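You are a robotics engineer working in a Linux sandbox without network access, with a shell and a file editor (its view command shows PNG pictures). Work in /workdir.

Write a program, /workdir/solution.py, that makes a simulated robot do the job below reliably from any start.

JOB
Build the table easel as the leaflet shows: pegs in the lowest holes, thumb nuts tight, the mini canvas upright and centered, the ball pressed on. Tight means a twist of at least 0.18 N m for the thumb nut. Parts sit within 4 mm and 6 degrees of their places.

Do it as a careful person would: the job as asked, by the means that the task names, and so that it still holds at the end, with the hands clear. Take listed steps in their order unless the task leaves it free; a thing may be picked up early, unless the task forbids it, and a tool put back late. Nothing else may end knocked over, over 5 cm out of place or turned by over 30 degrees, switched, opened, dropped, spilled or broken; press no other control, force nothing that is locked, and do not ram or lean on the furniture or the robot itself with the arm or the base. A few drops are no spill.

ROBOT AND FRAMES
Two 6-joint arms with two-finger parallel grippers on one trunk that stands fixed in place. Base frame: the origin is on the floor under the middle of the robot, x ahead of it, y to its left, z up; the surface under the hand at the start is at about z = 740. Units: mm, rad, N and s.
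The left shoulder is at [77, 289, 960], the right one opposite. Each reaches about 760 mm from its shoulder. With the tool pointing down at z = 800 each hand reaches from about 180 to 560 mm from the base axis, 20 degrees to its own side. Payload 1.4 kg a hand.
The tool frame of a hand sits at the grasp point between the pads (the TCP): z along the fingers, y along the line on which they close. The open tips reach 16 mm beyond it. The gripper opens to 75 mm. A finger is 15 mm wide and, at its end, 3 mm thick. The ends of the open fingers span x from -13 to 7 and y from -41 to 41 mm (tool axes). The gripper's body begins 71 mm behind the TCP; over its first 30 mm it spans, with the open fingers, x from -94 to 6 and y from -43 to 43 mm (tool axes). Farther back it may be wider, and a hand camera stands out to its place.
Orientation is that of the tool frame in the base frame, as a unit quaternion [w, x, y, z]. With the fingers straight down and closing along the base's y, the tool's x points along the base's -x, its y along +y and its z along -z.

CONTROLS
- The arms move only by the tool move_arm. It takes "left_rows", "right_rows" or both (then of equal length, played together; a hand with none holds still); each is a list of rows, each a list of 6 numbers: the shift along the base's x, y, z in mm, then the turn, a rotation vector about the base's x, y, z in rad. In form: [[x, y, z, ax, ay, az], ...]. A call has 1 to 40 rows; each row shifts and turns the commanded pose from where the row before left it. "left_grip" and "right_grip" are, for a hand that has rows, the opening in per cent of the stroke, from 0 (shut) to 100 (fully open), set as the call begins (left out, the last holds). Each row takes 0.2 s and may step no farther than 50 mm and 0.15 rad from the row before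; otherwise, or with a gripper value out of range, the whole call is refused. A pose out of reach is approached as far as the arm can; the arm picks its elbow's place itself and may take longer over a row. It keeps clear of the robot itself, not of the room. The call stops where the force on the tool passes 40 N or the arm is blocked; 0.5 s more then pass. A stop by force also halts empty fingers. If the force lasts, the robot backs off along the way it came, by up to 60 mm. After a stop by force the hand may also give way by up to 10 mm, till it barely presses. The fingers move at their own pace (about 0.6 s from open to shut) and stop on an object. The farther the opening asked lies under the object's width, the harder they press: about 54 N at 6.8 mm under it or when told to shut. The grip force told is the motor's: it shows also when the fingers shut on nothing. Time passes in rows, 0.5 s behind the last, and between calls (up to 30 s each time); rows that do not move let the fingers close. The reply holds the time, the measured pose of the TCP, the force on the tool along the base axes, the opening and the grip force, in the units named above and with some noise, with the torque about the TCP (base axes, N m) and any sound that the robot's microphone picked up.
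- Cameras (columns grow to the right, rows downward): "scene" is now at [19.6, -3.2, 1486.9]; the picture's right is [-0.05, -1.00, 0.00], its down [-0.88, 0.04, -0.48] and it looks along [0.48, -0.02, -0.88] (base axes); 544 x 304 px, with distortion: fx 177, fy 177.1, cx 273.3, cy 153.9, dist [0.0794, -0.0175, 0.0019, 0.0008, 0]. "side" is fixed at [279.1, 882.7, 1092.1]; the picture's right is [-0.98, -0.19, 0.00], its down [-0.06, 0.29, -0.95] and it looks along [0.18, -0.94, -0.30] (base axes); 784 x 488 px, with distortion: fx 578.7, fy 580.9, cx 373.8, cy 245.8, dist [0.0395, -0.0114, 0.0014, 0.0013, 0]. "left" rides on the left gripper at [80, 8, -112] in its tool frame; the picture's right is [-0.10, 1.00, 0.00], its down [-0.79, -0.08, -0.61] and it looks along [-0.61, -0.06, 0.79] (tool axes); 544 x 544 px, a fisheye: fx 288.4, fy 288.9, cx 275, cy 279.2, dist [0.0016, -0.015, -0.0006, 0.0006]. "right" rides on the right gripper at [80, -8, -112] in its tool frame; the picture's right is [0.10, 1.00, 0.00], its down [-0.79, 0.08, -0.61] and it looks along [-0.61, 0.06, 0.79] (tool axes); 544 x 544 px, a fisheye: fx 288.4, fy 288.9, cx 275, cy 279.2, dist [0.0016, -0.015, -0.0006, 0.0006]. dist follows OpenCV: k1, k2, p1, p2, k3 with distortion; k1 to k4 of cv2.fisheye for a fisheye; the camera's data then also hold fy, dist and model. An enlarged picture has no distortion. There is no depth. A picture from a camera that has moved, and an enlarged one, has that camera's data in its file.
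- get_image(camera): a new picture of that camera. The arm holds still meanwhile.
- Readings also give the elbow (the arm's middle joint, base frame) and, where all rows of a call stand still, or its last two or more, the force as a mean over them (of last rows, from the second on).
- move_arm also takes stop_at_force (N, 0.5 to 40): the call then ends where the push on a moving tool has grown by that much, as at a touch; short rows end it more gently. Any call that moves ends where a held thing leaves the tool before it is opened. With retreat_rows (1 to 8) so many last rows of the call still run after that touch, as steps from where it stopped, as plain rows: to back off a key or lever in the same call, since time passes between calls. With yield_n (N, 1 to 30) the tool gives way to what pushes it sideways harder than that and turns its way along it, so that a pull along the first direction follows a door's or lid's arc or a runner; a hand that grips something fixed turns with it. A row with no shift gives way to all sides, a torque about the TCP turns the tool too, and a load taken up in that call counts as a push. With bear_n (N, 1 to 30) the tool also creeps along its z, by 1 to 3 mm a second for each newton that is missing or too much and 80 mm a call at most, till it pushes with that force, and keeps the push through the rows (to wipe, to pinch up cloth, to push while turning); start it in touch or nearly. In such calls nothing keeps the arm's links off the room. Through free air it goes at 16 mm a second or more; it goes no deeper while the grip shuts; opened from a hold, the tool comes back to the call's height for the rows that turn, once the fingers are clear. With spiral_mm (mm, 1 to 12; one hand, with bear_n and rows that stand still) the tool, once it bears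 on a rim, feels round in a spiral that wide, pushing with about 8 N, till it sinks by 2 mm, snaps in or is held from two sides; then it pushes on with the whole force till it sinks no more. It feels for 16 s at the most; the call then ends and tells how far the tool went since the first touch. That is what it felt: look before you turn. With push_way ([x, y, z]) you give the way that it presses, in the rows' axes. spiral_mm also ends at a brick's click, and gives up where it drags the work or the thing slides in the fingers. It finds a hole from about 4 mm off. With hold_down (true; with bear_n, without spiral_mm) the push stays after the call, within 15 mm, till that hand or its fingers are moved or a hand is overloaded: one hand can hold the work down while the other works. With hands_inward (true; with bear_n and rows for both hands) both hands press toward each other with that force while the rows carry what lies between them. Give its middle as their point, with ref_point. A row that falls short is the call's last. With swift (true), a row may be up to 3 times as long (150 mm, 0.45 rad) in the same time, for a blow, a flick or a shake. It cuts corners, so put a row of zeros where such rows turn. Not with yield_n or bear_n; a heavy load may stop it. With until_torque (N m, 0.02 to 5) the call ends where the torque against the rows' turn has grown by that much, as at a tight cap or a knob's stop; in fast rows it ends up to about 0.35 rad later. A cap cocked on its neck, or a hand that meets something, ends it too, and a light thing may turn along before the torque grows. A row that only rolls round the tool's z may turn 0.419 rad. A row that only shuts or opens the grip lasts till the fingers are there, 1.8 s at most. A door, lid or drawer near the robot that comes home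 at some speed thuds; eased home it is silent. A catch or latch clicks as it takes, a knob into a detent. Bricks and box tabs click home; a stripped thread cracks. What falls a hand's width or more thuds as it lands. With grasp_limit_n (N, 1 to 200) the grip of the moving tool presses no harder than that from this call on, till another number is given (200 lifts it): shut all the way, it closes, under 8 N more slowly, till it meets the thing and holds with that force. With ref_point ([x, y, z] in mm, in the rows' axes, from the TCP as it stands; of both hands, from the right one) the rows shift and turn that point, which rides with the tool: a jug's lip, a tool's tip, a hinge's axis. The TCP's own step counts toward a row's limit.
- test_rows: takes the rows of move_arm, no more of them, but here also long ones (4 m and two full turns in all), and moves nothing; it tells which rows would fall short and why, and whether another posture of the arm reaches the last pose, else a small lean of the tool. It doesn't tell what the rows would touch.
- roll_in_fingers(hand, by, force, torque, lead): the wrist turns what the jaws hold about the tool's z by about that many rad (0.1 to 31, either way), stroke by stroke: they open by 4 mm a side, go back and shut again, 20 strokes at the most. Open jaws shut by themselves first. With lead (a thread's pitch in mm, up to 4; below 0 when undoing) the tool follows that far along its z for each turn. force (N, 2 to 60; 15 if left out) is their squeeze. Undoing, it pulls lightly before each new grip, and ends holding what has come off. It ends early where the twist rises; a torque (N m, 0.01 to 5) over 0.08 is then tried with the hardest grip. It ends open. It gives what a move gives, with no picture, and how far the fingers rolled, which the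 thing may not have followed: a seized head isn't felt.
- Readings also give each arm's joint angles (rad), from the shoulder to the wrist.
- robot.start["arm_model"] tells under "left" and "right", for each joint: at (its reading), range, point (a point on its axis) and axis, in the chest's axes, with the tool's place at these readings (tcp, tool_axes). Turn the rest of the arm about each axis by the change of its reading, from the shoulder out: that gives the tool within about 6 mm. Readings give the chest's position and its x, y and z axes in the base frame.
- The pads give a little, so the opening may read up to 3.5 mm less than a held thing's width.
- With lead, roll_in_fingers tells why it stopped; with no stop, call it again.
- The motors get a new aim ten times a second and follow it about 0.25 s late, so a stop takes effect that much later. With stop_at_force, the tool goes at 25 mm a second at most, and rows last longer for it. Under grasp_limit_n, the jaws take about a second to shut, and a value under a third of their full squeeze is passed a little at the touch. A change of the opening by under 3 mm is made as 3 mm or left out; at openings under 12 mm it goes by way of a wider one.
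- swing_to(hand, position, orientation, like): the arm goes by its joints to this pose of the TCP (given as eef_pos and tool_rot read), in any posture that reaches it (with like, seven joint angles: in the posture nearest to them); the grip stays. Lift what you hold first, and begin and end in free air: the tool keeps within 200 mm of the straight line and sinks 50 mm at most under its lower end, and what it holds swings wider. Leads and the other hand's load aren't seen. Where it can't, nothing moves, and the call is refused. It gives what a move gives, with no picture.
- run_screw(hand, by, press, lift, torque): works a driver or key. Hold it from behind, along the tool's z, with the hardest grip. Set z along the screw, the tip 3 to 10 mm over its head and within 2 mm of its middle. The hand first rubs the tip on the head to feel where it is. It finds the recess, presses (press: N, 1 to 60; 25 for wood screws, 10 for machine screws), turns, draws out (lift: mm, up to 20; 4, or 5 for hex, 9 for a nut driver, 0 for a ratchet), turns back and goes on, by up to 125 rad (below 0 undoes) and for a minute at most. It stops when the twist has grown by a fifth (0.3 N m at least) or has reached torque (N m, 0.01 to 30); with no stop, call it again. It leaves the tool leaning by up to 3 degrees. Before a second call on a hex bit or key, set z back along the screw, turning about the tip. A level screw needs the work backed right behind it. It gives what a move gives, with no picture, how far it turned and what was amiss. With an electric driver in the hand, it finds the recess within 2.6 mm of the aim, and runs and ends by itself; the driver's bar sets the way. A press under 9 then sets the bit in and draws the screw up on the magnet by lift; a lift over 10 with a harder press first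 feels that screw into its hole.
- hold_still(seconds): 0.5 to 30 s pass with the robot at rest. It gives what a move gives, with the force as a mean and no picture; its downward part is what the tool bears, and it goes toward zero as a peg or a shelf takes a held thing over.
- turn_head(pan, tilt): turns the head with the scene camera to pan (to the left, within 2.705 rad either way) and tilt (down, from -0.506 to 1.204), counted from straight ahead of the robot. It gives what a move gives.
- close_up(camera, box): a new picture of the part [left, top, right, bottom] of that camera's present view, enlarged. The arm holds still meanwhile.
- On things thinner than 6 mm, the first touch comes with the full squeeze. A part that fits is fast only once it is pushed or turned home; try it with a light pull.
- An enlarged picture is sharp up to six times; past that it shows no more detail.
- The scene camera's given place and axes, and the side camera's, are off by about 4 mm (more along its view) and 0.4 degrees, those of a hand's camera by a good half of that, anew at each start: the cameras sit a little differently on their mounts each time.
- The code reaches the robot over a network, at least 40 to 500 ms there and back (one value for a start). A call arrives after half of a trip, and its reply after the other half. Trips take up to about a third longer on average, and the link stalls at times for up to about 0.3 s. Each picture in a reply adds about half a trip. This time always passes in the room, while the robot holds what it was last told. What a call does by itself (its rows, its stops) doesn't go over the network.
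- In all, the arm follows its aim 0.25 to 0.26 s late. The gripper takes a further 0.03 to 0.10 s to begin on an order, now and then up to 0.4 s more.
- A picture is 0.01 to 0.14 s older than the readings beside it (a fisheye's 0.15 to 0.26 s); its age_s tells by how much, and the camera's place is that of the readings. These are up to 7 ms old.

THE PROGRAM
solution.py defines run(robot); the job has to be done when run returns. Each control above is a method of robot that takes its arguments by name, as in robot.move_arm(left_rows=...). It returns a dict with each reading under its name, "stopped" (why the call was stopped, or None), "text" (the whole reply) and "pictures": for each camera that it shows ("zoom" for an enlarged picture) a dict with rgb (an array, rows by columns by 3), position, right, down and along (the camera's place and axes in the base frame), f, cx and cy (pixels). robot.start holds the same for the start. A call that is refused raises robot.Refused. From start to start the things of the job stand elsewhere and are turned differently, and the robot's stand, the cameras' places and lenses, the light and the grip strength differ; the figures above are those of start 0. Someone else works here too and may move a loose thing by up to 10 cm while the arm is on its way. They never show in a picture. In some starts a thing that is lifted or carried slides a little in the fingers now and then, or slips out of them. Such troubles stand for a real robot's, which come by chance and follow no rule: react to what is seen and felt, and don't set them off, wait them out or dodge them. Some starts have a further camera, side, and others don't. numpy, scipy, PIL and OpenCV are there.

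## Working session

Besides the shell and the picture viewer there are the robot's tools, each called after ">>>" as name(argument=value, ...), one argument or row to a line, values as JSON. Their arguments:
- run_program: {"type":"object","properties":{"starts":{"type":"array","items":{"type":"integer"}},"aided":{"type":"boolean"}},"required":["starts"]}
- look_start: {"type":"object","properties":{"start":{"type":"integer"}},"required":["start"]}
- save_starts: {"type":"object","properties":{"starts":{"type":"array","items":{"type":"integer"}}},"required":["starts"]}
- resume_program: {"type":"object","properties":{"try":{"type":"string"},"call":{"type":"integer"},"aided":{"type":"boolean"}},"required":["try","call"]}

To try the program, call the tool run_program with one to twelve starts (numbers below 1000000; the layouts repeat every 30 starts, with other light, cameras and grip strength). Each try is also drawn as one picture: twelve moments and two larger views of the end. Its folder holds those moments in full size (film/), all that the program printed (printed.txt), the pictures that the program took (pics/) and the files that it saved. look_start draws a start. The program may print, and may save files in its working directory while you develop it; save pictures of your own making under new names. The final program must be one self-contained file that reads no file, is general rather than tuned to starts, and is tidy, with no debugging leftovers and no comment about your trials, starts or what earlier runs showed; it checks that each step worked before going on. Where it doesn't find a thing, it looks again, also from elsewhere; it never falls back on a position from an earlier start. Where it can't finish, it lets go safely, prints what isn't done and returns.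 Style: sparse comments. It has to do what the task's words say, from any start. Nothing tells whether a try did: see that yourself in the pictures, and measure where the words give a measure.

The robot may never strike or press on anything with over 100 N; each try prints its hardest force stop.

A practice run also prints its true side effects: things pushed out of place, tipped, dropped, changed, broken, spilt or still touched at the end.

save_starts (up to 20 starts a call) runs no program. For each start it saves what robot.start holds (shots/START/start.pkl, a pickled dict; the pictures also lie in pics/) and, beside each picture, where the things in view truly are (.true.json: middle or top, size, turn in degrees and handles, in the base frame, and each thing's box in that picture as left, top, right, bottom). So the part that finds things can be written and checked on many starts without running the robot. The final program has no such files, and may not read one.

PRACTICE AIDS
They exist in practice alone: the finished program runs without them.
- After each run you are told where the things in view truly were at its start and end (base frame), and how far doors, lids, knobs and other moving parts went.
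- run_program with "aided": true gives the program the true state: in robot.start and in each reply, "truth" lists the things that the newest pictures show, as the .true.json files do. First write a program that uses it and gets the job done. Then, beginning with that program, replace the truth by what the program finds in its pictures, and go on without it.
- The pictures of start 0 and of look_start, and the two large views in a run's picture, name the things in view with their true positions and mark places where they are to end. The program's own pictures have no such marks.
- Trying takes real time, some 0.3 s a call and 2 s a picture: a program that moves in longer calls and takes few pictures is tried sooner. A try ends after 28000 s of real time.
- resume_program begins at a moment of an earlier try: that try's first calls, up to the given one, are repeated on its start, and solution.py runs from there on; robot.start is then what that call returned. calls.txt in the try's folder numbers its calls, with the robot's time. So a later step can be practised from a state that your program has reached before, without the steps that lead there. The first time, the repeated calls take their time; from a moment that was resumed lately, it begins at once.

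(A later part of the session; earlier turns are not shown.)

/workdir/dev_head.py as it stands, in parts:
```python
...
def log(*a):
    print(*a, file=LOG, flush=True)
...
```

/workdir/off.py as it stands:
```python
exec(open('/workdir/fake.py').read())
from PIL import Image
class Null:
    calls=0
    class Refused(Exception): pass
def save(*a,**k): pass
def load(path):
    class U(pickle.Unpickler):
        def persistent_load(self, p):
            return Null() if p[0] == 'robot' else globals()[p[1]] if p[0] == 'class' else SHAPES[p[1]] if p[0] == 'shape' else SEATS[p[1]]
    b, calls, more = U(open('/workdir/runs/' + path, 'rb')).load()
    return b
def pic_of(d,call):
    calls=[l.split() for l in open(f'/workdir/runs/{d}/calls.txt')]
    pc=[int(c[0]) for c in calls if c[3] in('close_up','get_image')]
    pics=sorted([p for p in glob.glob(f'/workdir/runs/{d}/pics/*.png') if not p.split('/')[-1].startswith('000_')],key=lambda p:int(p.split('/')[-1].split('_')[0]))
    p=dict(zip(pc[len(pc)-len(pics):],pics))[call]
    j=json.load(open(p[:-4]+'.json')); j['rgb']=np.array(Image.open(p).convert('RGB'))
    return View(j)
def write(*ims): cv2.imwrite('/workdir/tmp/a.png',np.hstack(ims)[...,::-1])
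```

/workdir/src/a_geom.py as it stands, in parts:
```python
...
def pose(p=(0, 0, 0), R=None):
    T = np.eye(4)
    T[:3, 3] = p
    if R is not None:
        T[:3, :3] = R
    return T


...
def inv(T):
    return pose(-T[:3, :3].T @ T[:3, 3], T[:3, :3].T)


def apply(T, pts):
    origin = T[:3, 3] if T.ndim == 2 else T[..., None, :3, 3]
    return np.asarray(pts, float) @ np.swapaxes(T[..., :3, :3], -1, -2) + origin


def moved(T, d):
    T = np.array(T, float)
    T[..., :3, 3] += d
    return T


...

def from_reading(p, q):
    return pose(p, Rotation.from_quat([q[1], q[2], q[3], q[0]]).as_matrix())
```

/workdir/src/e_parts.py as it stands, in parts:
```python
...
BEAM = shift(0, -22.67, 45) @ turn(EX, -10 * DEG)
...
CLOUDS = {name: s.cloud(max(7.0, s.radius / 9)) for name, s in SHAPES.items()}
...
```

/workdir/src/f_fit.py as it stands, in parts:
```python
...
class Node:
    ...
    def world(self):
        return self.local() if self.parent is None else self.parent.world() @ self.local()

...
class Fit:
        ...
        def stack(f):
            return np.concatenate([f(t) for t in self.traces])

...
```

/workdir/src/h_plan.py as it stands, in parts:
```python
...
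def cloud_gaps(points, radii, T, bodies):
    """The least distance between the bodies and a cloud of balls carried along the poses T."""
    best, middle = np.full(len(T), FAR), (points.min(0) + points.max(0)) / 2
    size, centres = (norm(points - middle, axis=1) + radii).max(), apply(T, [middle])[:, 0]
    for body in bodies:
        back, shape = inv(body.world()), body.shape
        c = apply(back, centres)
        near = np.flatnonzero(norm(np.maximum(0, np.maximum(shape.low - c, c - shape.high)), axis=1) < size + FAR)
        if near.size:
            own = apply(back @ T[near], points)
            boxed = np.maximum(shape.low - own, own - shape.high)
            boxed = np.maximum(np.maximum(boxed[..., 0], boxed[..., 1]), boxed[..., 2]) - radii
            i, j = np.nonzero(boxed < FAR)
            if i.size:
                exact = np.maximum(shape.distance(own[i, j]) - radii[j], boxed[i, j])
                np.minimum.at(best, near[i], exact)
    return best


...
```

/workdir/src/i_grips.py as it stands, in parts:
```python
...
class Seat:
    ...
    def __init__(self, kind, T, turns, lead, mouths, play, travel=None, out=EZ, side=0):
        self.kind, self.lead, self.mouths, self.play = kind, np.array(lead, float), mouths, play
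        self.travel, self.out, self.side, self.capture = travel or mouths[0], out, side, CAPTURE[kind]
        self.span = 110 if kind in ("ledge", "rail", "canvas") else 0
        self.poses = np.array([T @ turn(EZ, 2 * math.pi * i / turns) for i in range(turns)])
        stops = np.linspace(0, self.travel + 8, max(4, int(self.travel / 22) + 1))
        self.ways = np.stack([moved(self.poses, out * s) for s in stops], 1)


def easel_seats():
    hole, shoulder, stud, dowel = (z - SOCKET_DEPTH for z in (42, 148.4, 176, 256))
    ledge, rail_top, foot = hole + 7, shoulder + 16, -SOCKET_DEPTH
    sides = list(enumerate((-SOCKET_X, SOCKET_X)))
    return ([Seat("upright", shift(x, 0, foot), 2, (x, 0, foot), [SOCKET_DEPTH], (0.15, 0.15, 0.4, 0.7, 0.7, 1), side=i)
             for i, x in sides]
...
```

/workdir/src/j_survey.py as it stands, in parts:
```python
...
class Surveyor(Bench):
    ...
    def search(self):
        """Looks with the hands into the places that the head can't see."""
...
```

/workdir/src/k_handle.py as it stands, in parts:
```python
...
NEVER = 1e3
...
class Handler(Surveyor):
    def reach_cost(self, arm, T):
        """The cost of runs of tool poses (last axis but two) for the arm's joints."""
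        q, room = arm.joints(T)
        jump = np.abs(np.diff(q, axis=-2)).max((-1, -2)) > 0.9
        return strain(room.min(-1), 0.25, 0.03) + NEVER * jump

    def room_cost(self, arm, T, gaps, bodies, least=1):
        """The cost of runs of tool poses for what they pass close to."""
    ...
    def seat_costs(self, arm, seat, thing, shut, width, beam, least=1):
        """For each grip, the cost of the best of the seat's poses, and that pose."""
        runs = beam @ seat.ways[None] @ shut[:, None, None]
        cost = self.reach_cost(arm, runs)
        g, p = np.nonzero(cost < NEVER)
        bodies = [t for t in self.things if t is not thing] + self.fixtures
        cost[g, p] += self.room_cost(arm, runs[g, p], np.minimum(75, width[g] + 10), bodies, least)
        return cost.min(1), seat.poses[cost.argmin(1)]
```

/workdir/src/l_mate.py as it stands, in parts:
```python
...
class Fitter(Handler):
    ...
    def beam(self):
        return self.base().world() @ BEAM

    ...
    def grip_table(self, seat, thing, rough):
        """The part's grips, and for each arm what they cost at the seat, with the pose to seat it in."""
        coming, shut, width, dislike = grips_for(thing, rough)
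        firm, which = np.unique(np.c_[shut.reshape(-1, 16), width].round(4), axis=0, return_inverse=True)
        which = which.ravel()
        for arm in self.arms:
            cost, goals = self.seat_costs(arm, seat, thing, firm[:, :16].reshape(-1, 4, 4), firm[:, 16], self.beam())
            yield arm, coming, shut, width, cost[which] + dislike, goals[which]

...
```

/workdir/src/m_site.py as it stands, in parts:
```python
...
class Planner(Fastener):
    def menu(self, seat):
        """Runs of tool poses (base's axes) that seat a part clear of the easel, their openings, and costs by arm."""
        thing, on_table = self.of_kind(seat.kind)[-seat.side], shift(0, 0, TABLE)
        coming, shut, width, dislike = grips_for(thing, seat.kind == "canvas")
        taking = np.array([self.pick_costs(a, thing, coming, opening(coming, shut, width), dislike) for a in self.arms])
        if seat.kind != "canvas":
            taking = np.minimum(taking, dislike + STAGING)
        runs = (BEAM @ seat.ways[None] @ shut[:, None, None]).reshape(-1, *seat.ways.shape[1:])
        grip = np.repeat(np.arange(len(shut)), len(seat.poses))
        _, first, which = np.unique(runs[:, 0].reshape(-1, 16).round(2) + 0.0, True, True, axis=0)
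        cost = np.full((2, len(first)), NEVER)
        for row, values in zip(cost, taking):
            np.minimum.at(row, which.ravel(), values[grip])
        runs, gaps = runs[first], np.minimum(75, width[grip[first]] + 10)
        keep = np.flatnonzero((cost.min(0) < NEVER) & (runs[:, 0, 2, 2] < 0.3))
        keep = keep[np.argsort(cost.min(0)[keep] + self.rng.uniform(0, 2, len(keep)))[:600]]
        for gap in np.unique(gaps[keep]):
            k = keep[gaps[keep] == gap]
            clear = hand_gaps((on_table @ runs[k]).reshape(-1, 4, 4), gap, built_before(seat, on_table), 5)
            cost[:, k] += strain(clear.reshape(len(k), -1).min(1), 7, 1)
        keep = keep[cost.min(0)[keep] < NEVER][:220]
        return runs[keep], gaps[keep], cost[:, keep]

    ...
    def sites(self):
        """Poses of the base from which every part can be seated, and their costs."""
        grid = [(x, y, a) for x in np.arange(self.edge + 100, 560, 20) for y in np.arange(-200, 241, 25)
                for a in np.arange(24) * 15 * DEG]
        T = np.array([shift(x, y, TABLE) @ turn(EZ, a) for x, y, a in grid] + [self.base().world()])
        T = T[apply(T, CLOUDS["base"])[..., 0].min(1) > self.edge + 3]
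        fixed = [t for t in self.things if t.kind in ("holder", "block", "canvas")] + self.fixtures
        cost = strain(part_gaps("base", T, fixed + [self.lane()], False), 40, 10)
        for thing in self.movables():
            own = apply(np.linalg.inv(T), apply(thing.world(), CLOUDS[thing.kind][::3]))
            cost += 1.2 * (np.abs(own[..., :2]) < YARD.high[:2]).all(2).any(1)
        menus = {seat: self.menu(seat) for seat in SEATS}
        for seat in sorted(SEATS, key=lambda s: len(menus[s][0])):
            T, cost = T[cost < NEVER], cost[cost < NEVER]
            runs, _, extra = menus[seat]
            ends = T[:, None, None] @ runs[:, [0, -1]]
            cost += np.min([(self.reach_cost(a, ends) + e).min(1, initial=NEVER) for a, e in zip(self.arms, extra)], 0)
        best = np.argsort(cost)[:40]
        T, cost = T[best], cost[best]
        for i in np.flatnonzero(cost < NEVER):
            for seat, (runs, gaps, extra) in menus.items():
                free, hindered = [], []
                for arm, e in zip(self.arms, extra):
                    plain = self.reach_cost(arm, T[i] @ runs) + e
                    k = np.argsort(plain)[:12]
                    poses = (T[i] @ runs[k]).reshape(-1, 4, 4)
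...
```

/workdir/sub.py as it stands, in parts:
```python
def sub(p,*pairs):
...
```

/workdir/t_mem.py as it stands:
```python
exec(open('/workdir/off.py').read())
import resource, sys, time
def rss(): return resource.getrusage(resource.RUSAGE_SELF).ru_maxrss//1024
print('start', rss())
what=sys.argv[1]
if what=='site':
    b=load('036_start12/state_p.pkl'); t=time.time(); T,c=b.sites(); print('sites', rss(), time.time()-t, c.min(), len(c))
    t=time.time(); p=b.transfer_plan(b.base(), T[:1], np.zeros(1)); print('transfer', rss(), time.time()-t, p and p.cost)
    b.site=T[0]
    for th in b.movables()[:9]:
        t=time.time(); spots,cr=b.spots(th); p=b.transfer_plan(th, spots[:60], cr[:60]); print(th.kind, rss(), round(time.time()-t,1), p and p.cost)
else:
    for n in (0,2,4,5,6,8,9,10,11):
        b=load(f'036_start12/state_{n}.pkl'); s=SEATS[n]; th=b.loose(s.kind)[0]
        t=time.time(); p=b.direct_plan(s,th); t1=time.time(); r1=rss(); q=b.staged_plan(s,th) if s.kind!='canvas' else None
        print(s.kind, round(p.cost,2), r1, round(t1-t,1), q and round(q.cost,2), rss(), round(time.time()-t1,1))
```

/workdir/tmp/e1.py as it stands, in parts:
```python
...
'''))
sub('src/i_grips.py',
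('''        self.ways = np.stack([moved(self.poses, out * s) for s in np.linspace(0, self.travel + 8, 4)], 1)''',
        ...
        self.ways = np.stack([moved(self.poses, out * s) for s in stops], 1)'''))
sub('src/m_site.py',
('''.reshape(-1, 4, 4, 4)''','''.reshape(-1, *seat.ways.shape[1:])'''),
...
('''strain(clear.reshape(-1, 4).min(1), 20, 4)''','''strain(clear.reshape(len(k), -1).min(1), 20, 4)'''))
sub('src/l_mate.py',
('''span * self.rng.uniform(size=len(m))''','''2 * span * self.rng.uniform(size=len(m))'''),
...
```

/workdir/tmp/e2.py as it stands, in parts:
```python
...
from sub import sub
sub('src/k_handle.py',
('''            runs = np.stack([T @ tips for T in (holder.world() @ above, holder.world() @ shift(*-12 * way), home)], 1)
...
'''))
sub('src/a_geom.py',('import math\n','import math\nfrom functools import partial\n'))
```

```bash
cd /workdir && cat sub.py && python - <<'EOF'
from sub import sub
sub('src/a_geom.py', ('''def from_reading(p, q):''','''def batches(n, size):
    return np.array_split(np.arange(n), n // size + 1)


def distinct(rows):
    """The indices of the first of each set of equal rows, and for each row the number of its set."""
    _, first, which = np.unique(rows.reshape(len(rows), -1).round(2) + 0.0, True, True, axis=0)
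    return first, which.ravel()


def from_reading(p, q):'''))
sub('src/h_plan.py', ('''        if near.size:
            own = apply(back @ T[near], points)
''','''        for k in batches(len(near), 100000 // len(points)):
            own = apply(back @ T[near[k]], points)
'''),('np.minimum.at(best, near[i], exact)','np.minimum.at(best, near[k[i]], exact)'))
sub('src/k_handle.py', ('''        runs = beam @ seat.ways[None] @ shut[:, None, None]
        cost = self.reach_cost(arm, runs)
        g, p = np.nonzero(cost < NEVER)
        bodies = [t for t in self.things if t is not thing] + self.fixtures
        cost[g, p] += self.room_cost(arm, runs[g, p], np.minimum(75, width[g] + 10), bodies, least)
        return cost.min(1), seat.poses[cost.argmin(1)]
''','''        runs, grip, which = seat.runs(shut, width)
        cost = self.reach_cost(arm, beam @ runs)
        k = cost < NEVER
        bodies = [t for t in self.things if t is not thing] + self.fixtures
        cost[k] += self.room_cost(arm, beam @ runs[k], np.minimum(75, width[grip[k]] + 10), bodies, least)
        return cost[which].min(1), seat.poses[cost[which].argmin(1)]
'''))
sub('src/i_grips.py', ('''        self.ways = np.stack([moved(self.poses, out * s) for s in stops], 1)
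''','''        self.ways = np.stack([moved(self.poses, out * s) for s in stops], 1)

    def runs(self, shut, width):
        """The different runs of the tool (beam axes) for these grips, a grip of each, and the run by grip and pose."""
        grip, way = np.indices((len(shut), len(self.poses))).reshape(2, -1)
        first, which = distinct(np.c_[(self.poses[way] @ shut[grip]).reshape(-1, 16), width[grip]])
        return self.ways[way[first]] @ shut[grip[first], None], grip[first], which.reshape(len(shut), -1)
'''))
sub('src/l_mate.py', ('''        firm, which = np.unique(np.c_[shut.reshape(-1, 16), width].round(4), axis=0, return_inverse=True)
        which = which.ravel()
        for arm in self.arms:
            cost, goals = self.seat_costs(arm, seat, thing, firm[:, :16].reshape(-1, 4, 4), firm[:, 16], self.beam())
''','''        first, which = distinct(np.c_[shut.reshape(-1, 16), width])
        for arm in self.arms:
            cost, goals = self.seat_costs(arm, seat, thing, shut[first], width[first], self.beam())
'''))
sub('src/m_site.py', (('''        runs = (BEAM @ seat.ways[None] @ shut''','''        keep = np.flatnonzero((cost.min(0)'''),'''        runs, grip, which = seat.runs(shut, width)
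        runs, gaps, cost = BEAM @ runs, np.minimum(75, width[grip] + 10), np.full((2, len(runs)), NEVER)
        for row, values in zip(cost, taking):
            np.minimum.at(row, which, values[:, None] + 0 * which)
'''),('''            ends = T[:, None, None] @ runs[:, [0, -1]]
            cost += np.min([(self.reach_cost(a, ends) + e).min(1, initial=NEVER) for a, e in zip(self.arms, extra)], 0)
''','''            for k in batches(len(T), 100):
                ends = T[k, None, None] @ runs[:, [0, -1]]
                cost[k] += np.min([self.reach_cost(a, ends) + e for a, e in zip(self.arms, extra)], (0, 2), initial=NEVER)
'''),('''            own = apply(np.linalg.inv(T), apply(thing.world(), CLOUDS[thing.kind][::3]))''','''            own = apply(np.linalg.inv(T), apply(thing.world(), CLOUDS[thing.kind][::3]))'''))
EOF
cat lib.py | head; python t_mem.py site; python t_mem.py plan
```

```text
def sub(p,*pairs):
    s=open(p).read()
    for a,b in pairs:
        if isinstance(a,tuple):
            assert s.count(a[0])==1,(p,a[0],s.count(a[0]))
            i=s.index(a[0]); j=s.index(a[1],i+1) if a[1] else len(s)
            s=s[:i]+b+s[j:]
        else:
            assert s.count(a)==1,(p,a,s.count(a))
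            s=s.replace(a,b)
    open(p,'w').write(s)
import glob,pickle,json,time,sys,os
for _f in sorted(glob.glob('/workdir/src/[a-y]_*.py')): exec(compile(open(_f).read(),_f,'exec'))
np.set_printoptions(precision=2,suppress=True,linewidth=170)
NAMES={'easel base':'base','easel upright':'upright','ledge peg':'peg','canvas ledge':'ledge','cross rail':'rail','thumb nut':'nut','easel mast':'mast','mini canvas':'canvas','canvas clamp':'clamp','mast ball':'ball','canvas holder':'holder','peg holder':'block'}
def truth_pose(t):
    T=pose(t['centre'],rot(EZ*t['yaw']*DEG)@rot(EX*t['tilt']*DEG))
    if t['name']=='mini canvas': return T@turn(EX,-math.pi/2)@shift(0,0,-75)
    if t['name']=='ledge peg': T=T@turn(EX,math.pi)
    return T@shift(0,0,-t['size'][2]/2)
def overlay(fit,view,scale=1):
start 110
sites 232 8.793725728988647 30.12596349386683 33
transfer 232 0.17791438102722168 4.061409237005067
ledge 232 0.9 0.0
rail 232 0.5 0.5
clamp 322 0.7 0.0
upright 322 0.3 0.5
upright 322 0.3 0.689245555336744
mast 322 0.3 1.0
nut 358 0.8 0.0
nut 359 0.8 0.0
ball 359 0.7 0.35084470842119847
start 110
upright 0.82 125 0.0 1.32 160 0.4
peg 1000.0 226 0.7 4.28 227 0.9
ledge 2.37 227 0.1 3.37 227 0.7
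rail 0.5 227 0.1 1.0 227 0.4
nut 1.66 227 0.2 1.66 356 1.0
mast 2.72 356 0.1 3.27 356 0.3
canvas 6.4 356 0.4 None 356 0.0
clamp 1.92 356 0.1 0.64 356 0.9
ball 0.81 356 0.1 1.16 356 0.9
```

```bash
cd /workdir && for d in runs/036_*; do echo $d; grep "^hold" $d/log.txt | awk '{k=$2; printf "%s%s", (k!=p? " "k":":","), $3; p=k} END{print ""}' | cut -c1-420; done; grep -h "^hold" runs/036_*/log.txt | sed 's/[][]/ /g' | awk '{d=sqrt($4*$4+$5*$5+$6*$6); a=sqrt($7*$7+$8*$8+$9*$9); if (d>3||a>5) print}' | sed 's/  */ /g'
```

```text
runs/036_start0
 ball:0.81,0.81 peg:0.93,0.96 base:0.88,0.89 upright:0.95,0.85,0.93,0.75 peg:0.93,0.93,0.92,0.93 ledge:0.91,0.75 rail:0.89,0.84 nut:0.83,0.73,0.93,0.9 mast:0.99,0.92 canvas:0.97,0.95,0.88 clamp:0.93,0.93,0.92,0.87 ball:0.79,0.87
runs/036_start1
 nut:0.79,0.77 ledge:0.95,0.95 base:0.89,0.8 upright:0.98,0.86,0.93,0.77 peg:0.94,0.93,0.89,0.91 ledge:0.96,0.94 rail:0.95,0.96,0.93 nut:0.79,0.78,0.8,0.8 mast:0.98,0.93 canvas:0.91,0.91,0.91 clamp:0.97,0.92,0.94,0.92 ball:0.7,0.79,0.69,0.61,0.69
runs/036_start10
 nut:0.8,0.8 base:0.97,0.97 upright:0.9,0.85,0.94,0.85 peg:0.91,0.91,0.89,0.93,0.91,0.91 ledge:0.93,0.92 rail:0.96,0.87 nut:0.93,0.93,0.91,0.94 mast:0.98,0.88 canvas:0.96,0.93 clamp:0.91,0.86 ball:0.83,0.74
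runs/036_start11
 rail:0.98,0.98 peg:0.98,0.93 base:0.95,0.95 upright:0.93,0.88,0.93,0.87 peg:0.91,0.92,0.97,0.96,0.91,0.9 ledge:0.96,0.92 rail:0.98,0.89,0.98,0.98,0.89 nut:0.94,0.93,0.93,0.89 mast:0.97,0.95,0.98,0.84 canvas:0.89,0.88 clamp:0.94,0.87 ball:0.76,0.69,0.7
runs/036_start12
 rail:0.97,0.97 ledge:0.94,0.96 base:0.91,0.91 upright:0.93,0.87,0.92,0.87 peg:0.91,0.77,0.73,0.86,0.92,0.92 ledge:0.94,0.94 rail:0.98,0.89 nut:0.88,0.79,0.88,0.78 mast:0.84,0.89,0.81,0.98,0.89 canvas:0.82,0.75 clamp:0.95,0.91 ball:0.7,0.73
runs/036_start13
 ledge:0.96,0.96 base:0.92,0.92 upright:0.91,0.84,0.89,0.84 peg:0.95,0.96,0.91,0.89,0.9,0.92 ledge:0.95,0.94 rail:0.98,0.9 nut:0.91,0.87,0.9,0.84 mast:0.97,0.85 canvas:0.89,0.89,0.87 clamp:0.97,0.94 ball:0.81,0.65,0.66,0.69,0.85,0.82,0.66,0.65,0.65,0.77,0.83,0.78,0.65,0.66,0.66,0.64
runs/036_start2
 base:0.88,0.86 upright:0.93,0.89,0.96,0.87 peg:0.97,0.95,0.91,0.96 ledge:0.96,0.97,0.94,0.94 rail:0.96,0.91 nut:0.9,0.9,0.8,0.77 mast:0.98,0.86 canvas:0.88,0.79 clamp:0.95,0.83 ball:0.73,0.72
runs/036_start3
 nut:0.83,0.8 base:0.94,0.93 upright:0.95,0.84,0.96,0.88 peg:0.91,0.92,0.95,0.95,0.91,0.92 ledge:0.91,0.9 rail:0.91,0.89 nut:0.93,0.9
runs/036_start4
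 ledge:0.95 rail:0.94,0.98 ledge:0.95,0.96 base:0.88,0.85 upright:0.93,0.86,0.95,0.85 peg:0.93,0.89,0.94,0.96,0.94,0.92 ledge:0.94,0.92 rail:0.98,0.89 nut:0.92,0.87,0.8,0.74 mast:0.84,0.6,0.88,0.88,0.98,0.88 canvas:0.91,0.79 clamp:0.95,0.94,0.92 ball:0.75,0.86
runs/036_start6
 ledge:0.92,0.95 base:0.93,0.96 upright:0.93,0.82,0.92,0.79 peg:0.89,0.9,0.9,0.89 ledge:0.95,0.93,0.96,0.91 rail:0.88,0.93 nut:0.96,0.92,0.74,0.76,0.9,0.84,0.89,0.9,0.78 mast:0.95,0.95,0.92,0.92 canvas:0.59,0.59,0.62,0.95 clamp:0.92,0.59,0.93,0.96,0.96 ball:0.72,0.81
runs/036_start8
 ledge:0.94,0.94 peg:0.91,0.91 base:0.95,0.95 upright:0.94,0.91,0.93,0.87 peg:0.94,0.69,0.89,0.94,0.94,0.91,0.91 ledge:0.94,0.88 rail:0.97,0.88 nut:0.93,0.8,0.94,0.94 mast:0.98,0.87 canvas:0.98,0.84 clamp:0.94,0.91 ball:0.72,0.66,0.69,0.74
runs/036_start9
 ledge:0.96,0.96 base:0.93,0.93 upright:0.91,0.8,0.95,0.77 peg:0.91,0.92,0.87,0.91,0.93,0.93 ledge:0.95,0.94 rail:0.98,0.9,0.97,0.97,0.85,0.98,0.98,0.88 nut:0.95,0.94,0.93,0.87,0.92,0.88 mast:0.98,0.92,0.91 canvas:0.73,0.76,0.9 clamp:0.93,0.93 ball:0.67,0.65,0.6,0.87,0.9
hold canvas 0.88 -1.06 -0.09 -3.03 -0.07 0.04 0.03 17.6
hold clamp 0.97 -0.13 1.28 -3.17 0.26 -0.13 0.16 49.3
hold clamp 0.92 0.01 0.02 -4.21 0.49 0.03 0.04 49.0
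hold ball 0.61 4.49 0.36 -4.98 0.17 0.86 -0.03 24.0
hold clamp 0.86 3.29 -0.03 -4.85 -0.07 -0.02 0.2 56.9
hold ledge 0.96 -1.44 0.08 -4.83 0.06 -0.57 0.15 55.4
hold ledge 0.94 1.85 0.03 -5.55 -0.41 -0.27 0.21 55.4
hold mast 0.81 -0.2 3.54 1.5 -1.8 0.12 -1.13 20.9
hold ball 0.7 2.06 0.07 -2.79 -0.01 0.19 0.01 23.8
hold ledge 0.94 0. 0.14 -5.39 -0.1 0.06 0.12 55.4
hold canvas 0.89 -1.97 0.19 -4.42 -0.22 -0.24 0.15 17.4
hold ball 0.66 5.26 0.3 -6.09 0.05 -8.7 -0.11 23.7
hold ball 0.85 -4.38 -0.19 7.16 -0.15 1.41 -0.12 23.7
hold ball 0.65 4.31 0.29 -4.86 0.05 -6.84 -0.05 23.9
hold ball 0.77 -4.41 -0.24 5.88 -0.11 -2.28 -0.13 23.9
hold ball 0.66 4.51 0.24 -5.09 0.01 4.21 -0.12 24.2
hold ledge 0.96 -0.52 0.15 -6.53 -0.2 -0.79 -0.06 55.4
hold base 0.88 -0.1 -2.62 1.86 -0.26 0.27 0.1 21.8
hold mast 0.6 -0.12 2.95 -1.4 -2.19 -1.11 0.71 20.6
hold mast 0.88 0.04 10.74 -2.26 12.65 -1.34 0.34 20.6
hold base 0.96 -0.1 -1.27 -6.92 -0.61 -0.56 0.01 33.6
hold canvas 0.59 0.4 -0.05 -3.9 0.15 -1.49 0.17 17.3
hold canvas 0.59 -1.9 -0.19 -5.52 0.65 0.14 -0.1 17.3
hold canvas 0.62 0.69 -0.14 -5.63 0.37 -0.06 0.04 17.3
hold clamp 0.93 -0.23 0.75 -7.06 5.86 -0.09 0.37 49.0
hold ball 0.69 6.13 1.93 -5.42 1.26 -4.76 -0.15 23.8
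hold canvas 0.73 -2.96 -0.04 1.41 0.69 -1.27 -0.14 17.3
hold canvas 0.76 2.99 0.06 -1.39 -0.88 -0.18 0.2 17.3
hold ball 0.65 6.72 1.73 -4.21 -0.12 0.53 -0.08 23.5
hold ball 0.87 -6.31 -1.52 2.4 1.13 -3.85 0.31 23.5
```

```bash
cd /workdir && cat > t_ball.py <<'EOF'
exec(open('/workdir/off.py').read())
ims=[]
for d in ('036_start8','036_start13','036_start9','036_start1','036_start0','036_start12'):
    L=open(f'runs/{d}/log.txt').read()
    import re
    c=int(re.search(r'SAVED 11h call (\d+)',L).group(1))
    calls=[l.split() for l in open(f'/workdir/runs/{d}/calls.txt')]
    row=[]
    for call in (c-1,c):
        v=pic_of(d,call); row.append(cv2.resize(v.rgb,(544,544)))
    ims.append(np.hstack(row))
cv2.imwrite('tmp/a.png',np.vstack([np.hstack(ims[i:i+2]) for i in (0,2,4)])[...,::-1])
EOF
python t_ball.py
```

```text
(no output)
```

View /workdir/tmp/a.png

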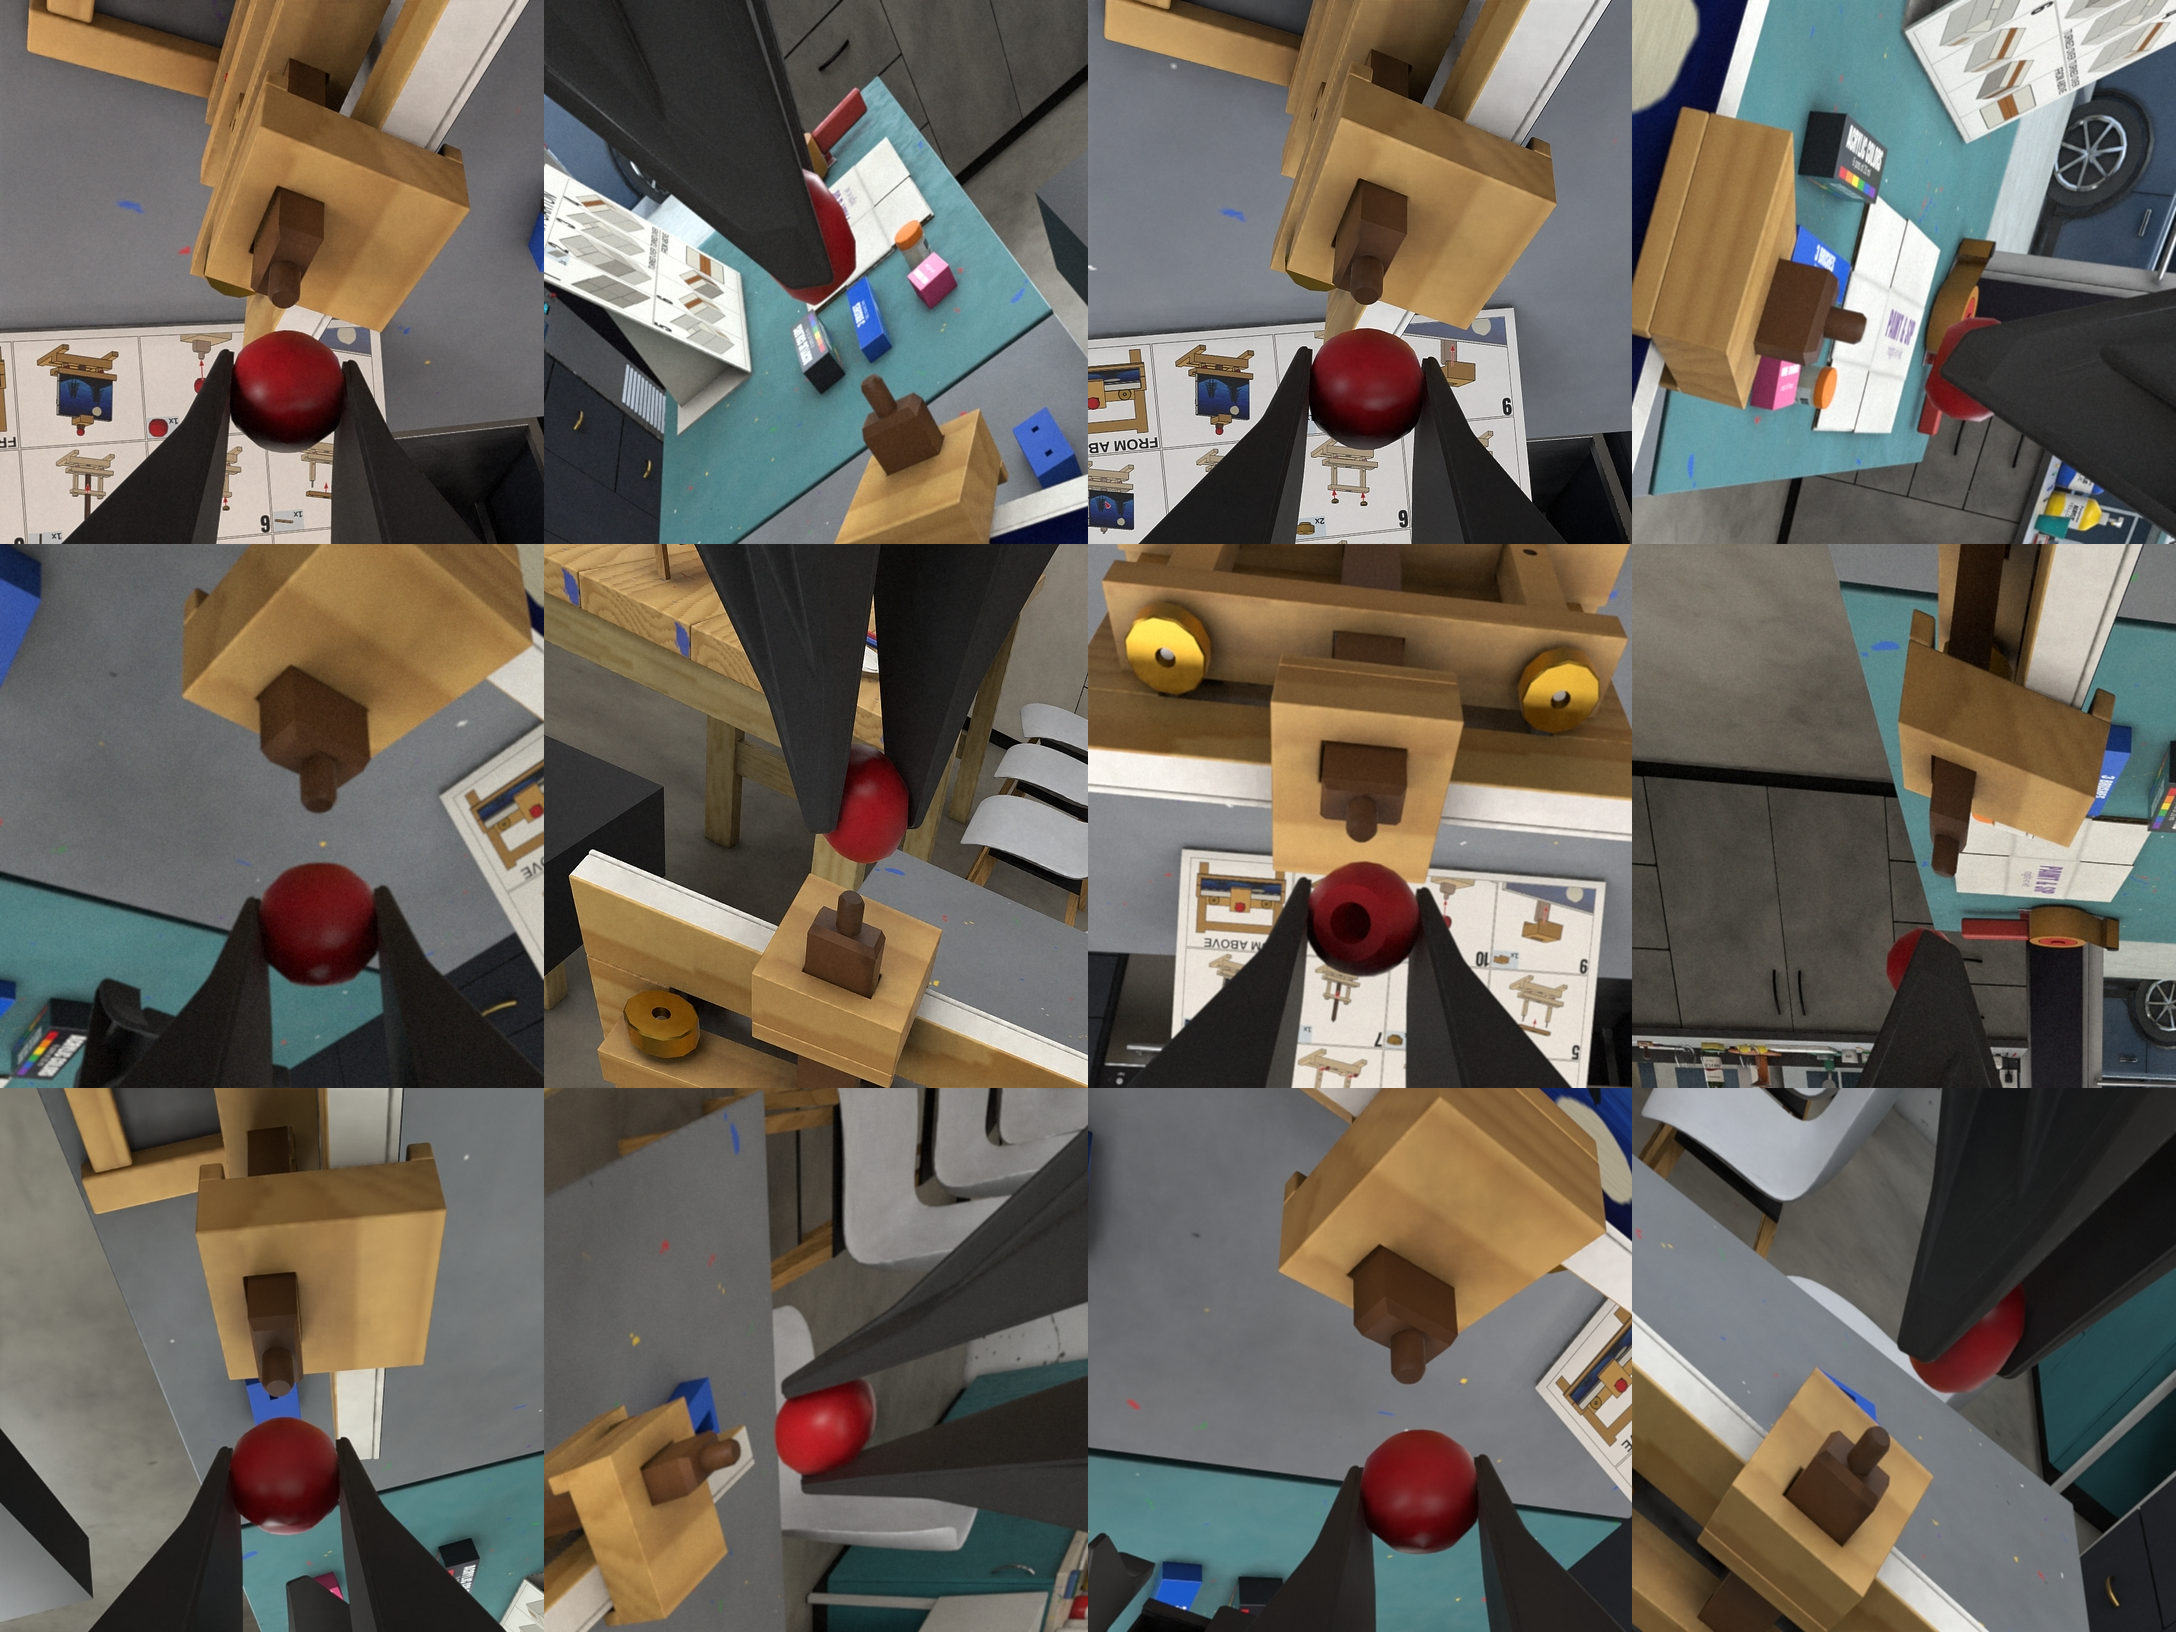

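```bash
cd /workdir && ls runs | wc -l; for f in $(grep -l "left the tool" runs/*/log.txt); do d=$(dirname $f); n=$(grep -n "left the tool" $f | head -1 | cut -d: -f1); echo "$d picks=$(grep -c '^shut' $f) at=$(head -$n $f | grep -c '^shut') $(head -$n $f | grep -e '^look' | tail -1 | cut -d' ' -f2) $(sed -n ${n}p $f | cut -c1-90)"; done; grep -c '^shut' runs/03[0-6]*/log.txt | tr '\n' ' ' | sed 's/runs.//g; s/.log.txt//g'
```

```text
84
runs/029_start1 picks=17 at=10 ledge    # 538 move_arm stopped in row 7 (left hand): the held thing left the tool; the commande
runs/030_start1 picks=0 at=0 canvas    # 34 move_arm stopped in row 4 (left hand): the held thing left the tool; the commanded
runs/030_start2 picks=0 at=0 canvas    # 31 move_arm stopped in row 5 (left hand): the held thing left the tool; the commanded
runs/032_start0 picks=11 at=10 nut    # 395 move_arm heard: thud stopped in row 22 (right hand): the held thing left the tool
runs/033_start2 picks=15 at=11 mast    # 562 move_arm stops so far: 1, the hardest at 46 N stopped in row 3 (left hand): the h
runs/033_start4 picks=3 at=1 ledge    # 54 move_arm stopped in row 5 (right hand): the held thing left the tool; the commande
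runs/036_start1 picks=18 at=9 rail    # 332 move_arm stopped in row 7 (right hand): the held thing left the tool; the command
runs/036_start4 picks=19 at=1 ledge    # 54 move_arm stopped in row 6 (right hand): the held thing left the tool; the commande
030_start0:0 030_start1:0 030_start13:0 030_start16:0 030_start2:0 030_start5:0 031_start1:0 031_start16:0 031_start2:0 031_start5:0 032_start0:11 032_start2:9 032_start4:8 032_start5:17 032_start6:12 032_start7:10 032_start8:6 032_start9:12 033_start0:18 033_start2:15 033_start4:3 033_start5:20 033_start6:23 033_start7:17 033_start8:1 033_start9:14 034_start6:0 035_start6:0 036_start0:18 036_start1:18 036_start10:15 036_start11:21 036_start12:33 036_start13:18 036_start2:14 036_start3:10 036_start4:19 036_start6:19 036_start8:16 036_start9:18 
```

```bash
cd /workdir && cat src/i_plot.py
```

```text
# ---------------------------------------------------------------- finding things on the table

CELL, CORNER = 1.5, np.array([120.0, -620.0])
GROUND = np.dstack(np.meshgrid(CORNER[0] + CELL * np.arange(560), CORNER[1] + CELL * np.arange(940), TABLE,
                               indexing="ij")).astype(np.float32)
HUES = {WOOD: (8, 28), BRASS: (8, 29), BROWN: (28, 39), RED: (39, 62), BLUE: (-178, -145)}
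KIT = dict(base=1, ledge=1, rail=1, clamp=1, upright=2, mast=1, nut=2, ball=1, peg=2, block=1, canvas=1)

# The turns in which each part can rest on the table, the usual one first.
AS_IS, OVER, ON_BACK, ON_FRONT = (turn(EX, a * DEG) for a in (0, 180, -90, 90))
ON_SIDE = turn(EY, 90 * DEG)
RESTS = dict(upright=[ON_BACK, ON_SIDE], peg=[ON_BACK, AS_IS], ledge=[AS_IS, OVER, ON_BACK, ON_FRONT],
             rail=[AS_IS, ON_BACK], nut=[AS_IS, OVER, ON_BACK], mast=[ON_BACK, ON_SIDE], canvas=[AS_IS, ON_BACK, ON_FRONT],
             clamp=[AS_IS, OVER, ON_BACK, ON_FRONT, ON_SIDE, OVER @ ON_SIDE])


def resting(kind):
    turns = RESTS.get(kind, [AS_IS])
    return [shift(z=TABLE - apply(R, SHAPES[kind].verts)[:, 2].min() * (kind != "base")) @ R for R in turns]


def grown(mask, cells):
    return cv2.dilate(mask.astype(np.uint8), cv2.getStructuringElement(cv2.MORPH_ELLIPSE, (2 * cells + 1,) * 2)) > 0


def closed(mask, cells):
    return ~grown(~grown(mask, cells), cells)


class Plot:
    """Pictures from one camera position, laid flat on the table and sorted by colour."""

    def __init__(self, views):
        self.views, self.eye = views, views[0].node.world()[:3, 3]
        rgb, self.unknown = np.zeros(GROUND.shape, np.float32), np.ones(GROUND.shape[:2], bool)
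        for view in views:
            own = apply(inv(view.node.world()), GROUND.reshape(-1, 3)).reshape(GROUND.shape)
            uv = view.pixels(own).astype(np.float32)
            inside = ((uv > 0) & (uv < (view.w - 1, view.h - 1))).all(2) & (own[..., 2] > 0.3 * norm(own, axis=2))
            rgb[inside] = cv2.remap(view.smooth, uv, None, cv2.INTER_LINEAR)[inside]
            self.unknown &= ~inside
        middle = ~self.unknown & (np.abs(GROUND[..., 0] - 470) < 160) & (np.abs(GROUND[..., 1] - 100) < 500)
        dull = rgb[middle & (np.ptp(rgb, axis=2) < 0.25 * rgb.max(2)) & (rgb.max(2) > 50)]
        rgb = cv2.GaussianBlur(rgb, (3, 3), 0.6) / (np.median(dull, 0) if len(dull) else 120)
        a, b = ((rgb[..., 0] - rgb[..., k]) / (rgb.sum(2) + 0.2) for k in (2, 1))
        vivid, hue, light = np.hypot(a, b), np.arctan2(b, a) / DEG, rgb.mean(2)
        self.tinted = {t: (vivid > 0.11) & (hue > low) & (hue < high) for t, (low, high) in HUES.items()}
        self.tinted[WHITE] = (vivid < 0.11) & (light > 1.33)
        self.tinted[BLACK] = light < 0.33
        self.grey = (vivid < 0.045) & (light > 0.78) & (light < 1.25)

    def cells(self, points):
        """Where points show on the plot, as column and row."""
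        scale = (self.eye[2] - TABLE) / np.maximum(self.eye[2] - points[..., 2:], 20)
        return ((self.eye[:2] + (points[..., :2] - self.eye[:2]) * scale - CORNER) / CELL)[..., ::-1]

    def outline(self, hulls, T, size=GROUND.shape[:2], origin=0, step=1):
        mask = np.zeros(size, np.uint8)
        for hull in hulls:
            corners = ((self.cells(apply(T, hull)) - origin) / step * 8).round().astype(np.int32)
            cv2.fillConvexPoly(mask, cv2.convexHull(corners), 1, shift=3)
        return mask > 0

    def cover(self, body, margin=2):
        self.unknown |= grown(self.outline(body.shape.hulls, body.world()), margin)

    def table_limits(self):
        """The x of the table's near edge, and the y of its right and left edges."""
        def run_end(share, start, way):
            bare = np.r_[share[start::way], 0] > 0.12
            return start + way * bare.argmin()

        near = run_end(self.grey[:, 180:720].mean(1), 230, -1)
        across = self.grey[near + 6:near + 260].mean(0)
        return CORNER[0] + CELL * near, *(CORNER[1] + CELL * run_end(across, 420, way) for way in (-1, 1))

    def leaflet(self):
        """A wedge behind the lower edge of the large white sheet."""
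        _, labels, stats, _ = cv2.connectedComponentsWithStats(closed(self.tinted[WHITE] & ~self.unknown, 2).astype(np.uint8))
        if len(stats) < 2 or stats[1:, 4].max() < 2500:
            return None
        hull = cv2.convexHull(np.argwhere(labels == 1 + stats[1:, 4].argmax()).astype(np.int32))
        corners = CORNER + CELL * cv2.approxPolyDP(hull, 6, True)[:, 0]
        a, b = max(zip(corners, np.roll(corners, 1, 0)), key=lambda e: abs(e[0][1] - e[1][1]) - 0.8 * (e[0][0] + e[1][0]))
        along = unit(np.r_[b - a, 0])
        back = np.cross(along, EZ) * np.sign(along[1])
        ends = [np.r_[p, TABLE] + along * k for p, k in ((a, -12), (b, 12))]
        return Node(np.eye(4), shape=Shape(WHITE).solid([p + back * d + EZ * z for p in ends
                                                         for d, z in ((-3, 0), (135, 275), (230, 0))]).done())

    def matches(self, hulls, rest, patch):
        """Poses in which the hulls' outline agrees with the patch, with scores of up to 1, the best first."""
        patch = closed(patch & ~self.unknown, 2)
        points = np.vstack(hulls)
        centre = (points.min(0) + points.max(0)) / 2
        radius, height = norm(points - centre, axis=1).max(), apply(rest, centre)[2]
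        rest = moved(rest, -apply(rest, centre) * (1, 1, 0))
        step, found = 2 if radius > 60 else 1, []
        layers = [np.where(self.unknown, 0, np.where(patch, 1, np.where(self.tinted[BLACK], 0.3, -1))), patch]
        layers = [cv2.blur(m.astype(np.float32), (step, step))[::step, ::step] for m in layers]
        area = self.outline(hulls, shift(450) @ rest).sum()
        _, _, stats, middles = cv2.connectedComponentsWithStats(patch.astype(np.uint8))
        blobs = np.flatnonzero(stats[1:, 4] > 0.3 * area) + 1
        for i in sorted(blobs, key=lambda i: abs(math.log(stats[i, 4] / area)))[:5]:
            xy = self.eye[:2] + (CORNER + CELL * middles[i, ::-1] - self.eye[:2]) * (self.eye[2] - height) / (
                self.eye[2] - TABLE)
            for yaw in np.linspace(0, 2 * math.pi, int(np.clip(radius / 4, 6, 30)) * 4, endpoint=False):
                found.append(self._slide(hulls, shift(*xy) @ turn(EZ, yaw) @ rest, height, layers, stats[i], step))
            if max(score for score, _ in found) > 0.8:
                break
        return sorted(found, key=lambda f: -f[0])

    def _slide(self, hulls, T, height, layers, stats, step):
        """Slides one outline over one blob."""
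        spread = self.cells(apply(T, np.vstack(hulls))) / step
        origin = np.floor(spread.min(0)) - 4
        size = np.minimum(np.ceil(spread.max(0)) + 5 - origin, 500).astype(int)
        body = self.outline(hulls, T, size[::-1], origin * step, step)
        ring = grown(body, 4 // step + 1) & ~grown(body, 1)
        spare = np.maximum(size - stats[2:4] // step, 0) + 3
        low, span = stats[:2] // step - spare, stats[2:4] // step + 2 * spare
        window = np.float32([[1, 0, -low[0]], [0, 1, -low[1]]])
        inside, around = (cv2.matchTemplate(cv2.warpAffine(layer, window, tuple(span)), np.float32(m), cv2.TM_CCORR) / max(1, m.sum())
                          for layer, m in zip(layers, (body, ring)))
        _, score, _, at = cv2.minMaxLoc(inside - 0.8 * around)
        d = (low + at - origin)[::-1] * step * CELL * (self.eye[2] - height) / (self.eye[2] - TABLE)
        return score, moved(T, (*d, 0))

    def find(self, kind, others):
        """The best likeness of a part among the patches that nothing explains yet, checked against the edges."""
        shape, tried = SHAPES[kind], []
        hulls = [h for h, tint in zip(shape.hulls, shape.tints) if tint == shape.tint]
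        patch = self.tinted[shape.tint] | (self.tinted[BLUE] | self.tinted[BLACK]) * (kind == "canvas")
        for i, rest in enumerate(resting(kind)):
            found, poses = self.matches(hulls, rest, patch), []
            for score, T in found:
                if score > max(0.35, found[0][0] - 0.15) and len(poses) < 4 and not any(alike(kind, T, P) for P in poses):
                    poses.append(T)
                    thing = new_thing(kind, T, 3, 350 / shape.radius)
                    Fit(self.views, [thing], others, 9, 1)
                    fit = Fit(self.views, [thing], others, 4, 2)
                    log("   try", kind, i, round(score, 2), T[:2, 3], round(yaw_of(T) / DEG), round(fit.likeness(thing), 2))
                    if fit.quality(thing) > 0.5:
                        tried.append((fit.likeness(thing) + score / 2 + 0.06 * (i == 0), thing))
        if tried:
            return new_thing(kind, max(tried, key=lambda t: t[0])[1].world(), 4, 0.7)
        return None

    def share(self, body, mask):
        """How much of the body's outline is in the mask."""
        return mask[self.outline(body.shape.hulls, body.world())].mean()


def alike(kind, A, B):
    """Whether two poses of a part differ by little, or only by a turn that leaves it the same."""
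    if norm(apply(A, SHAPES[kind].centre) - apply(B, SHAPES[kind].centre)) > 12:
        return False
    same = (A[:3, :3] * B[:3, :3]).sum(0)
    same[0] = abs(same[0]) if kind in ("rail", "block", "upright", "mast") else same[0]
    return same[2] > 0.85 and (kind in ("peg", "nut", "ball") or same[0] > 0.85)
```

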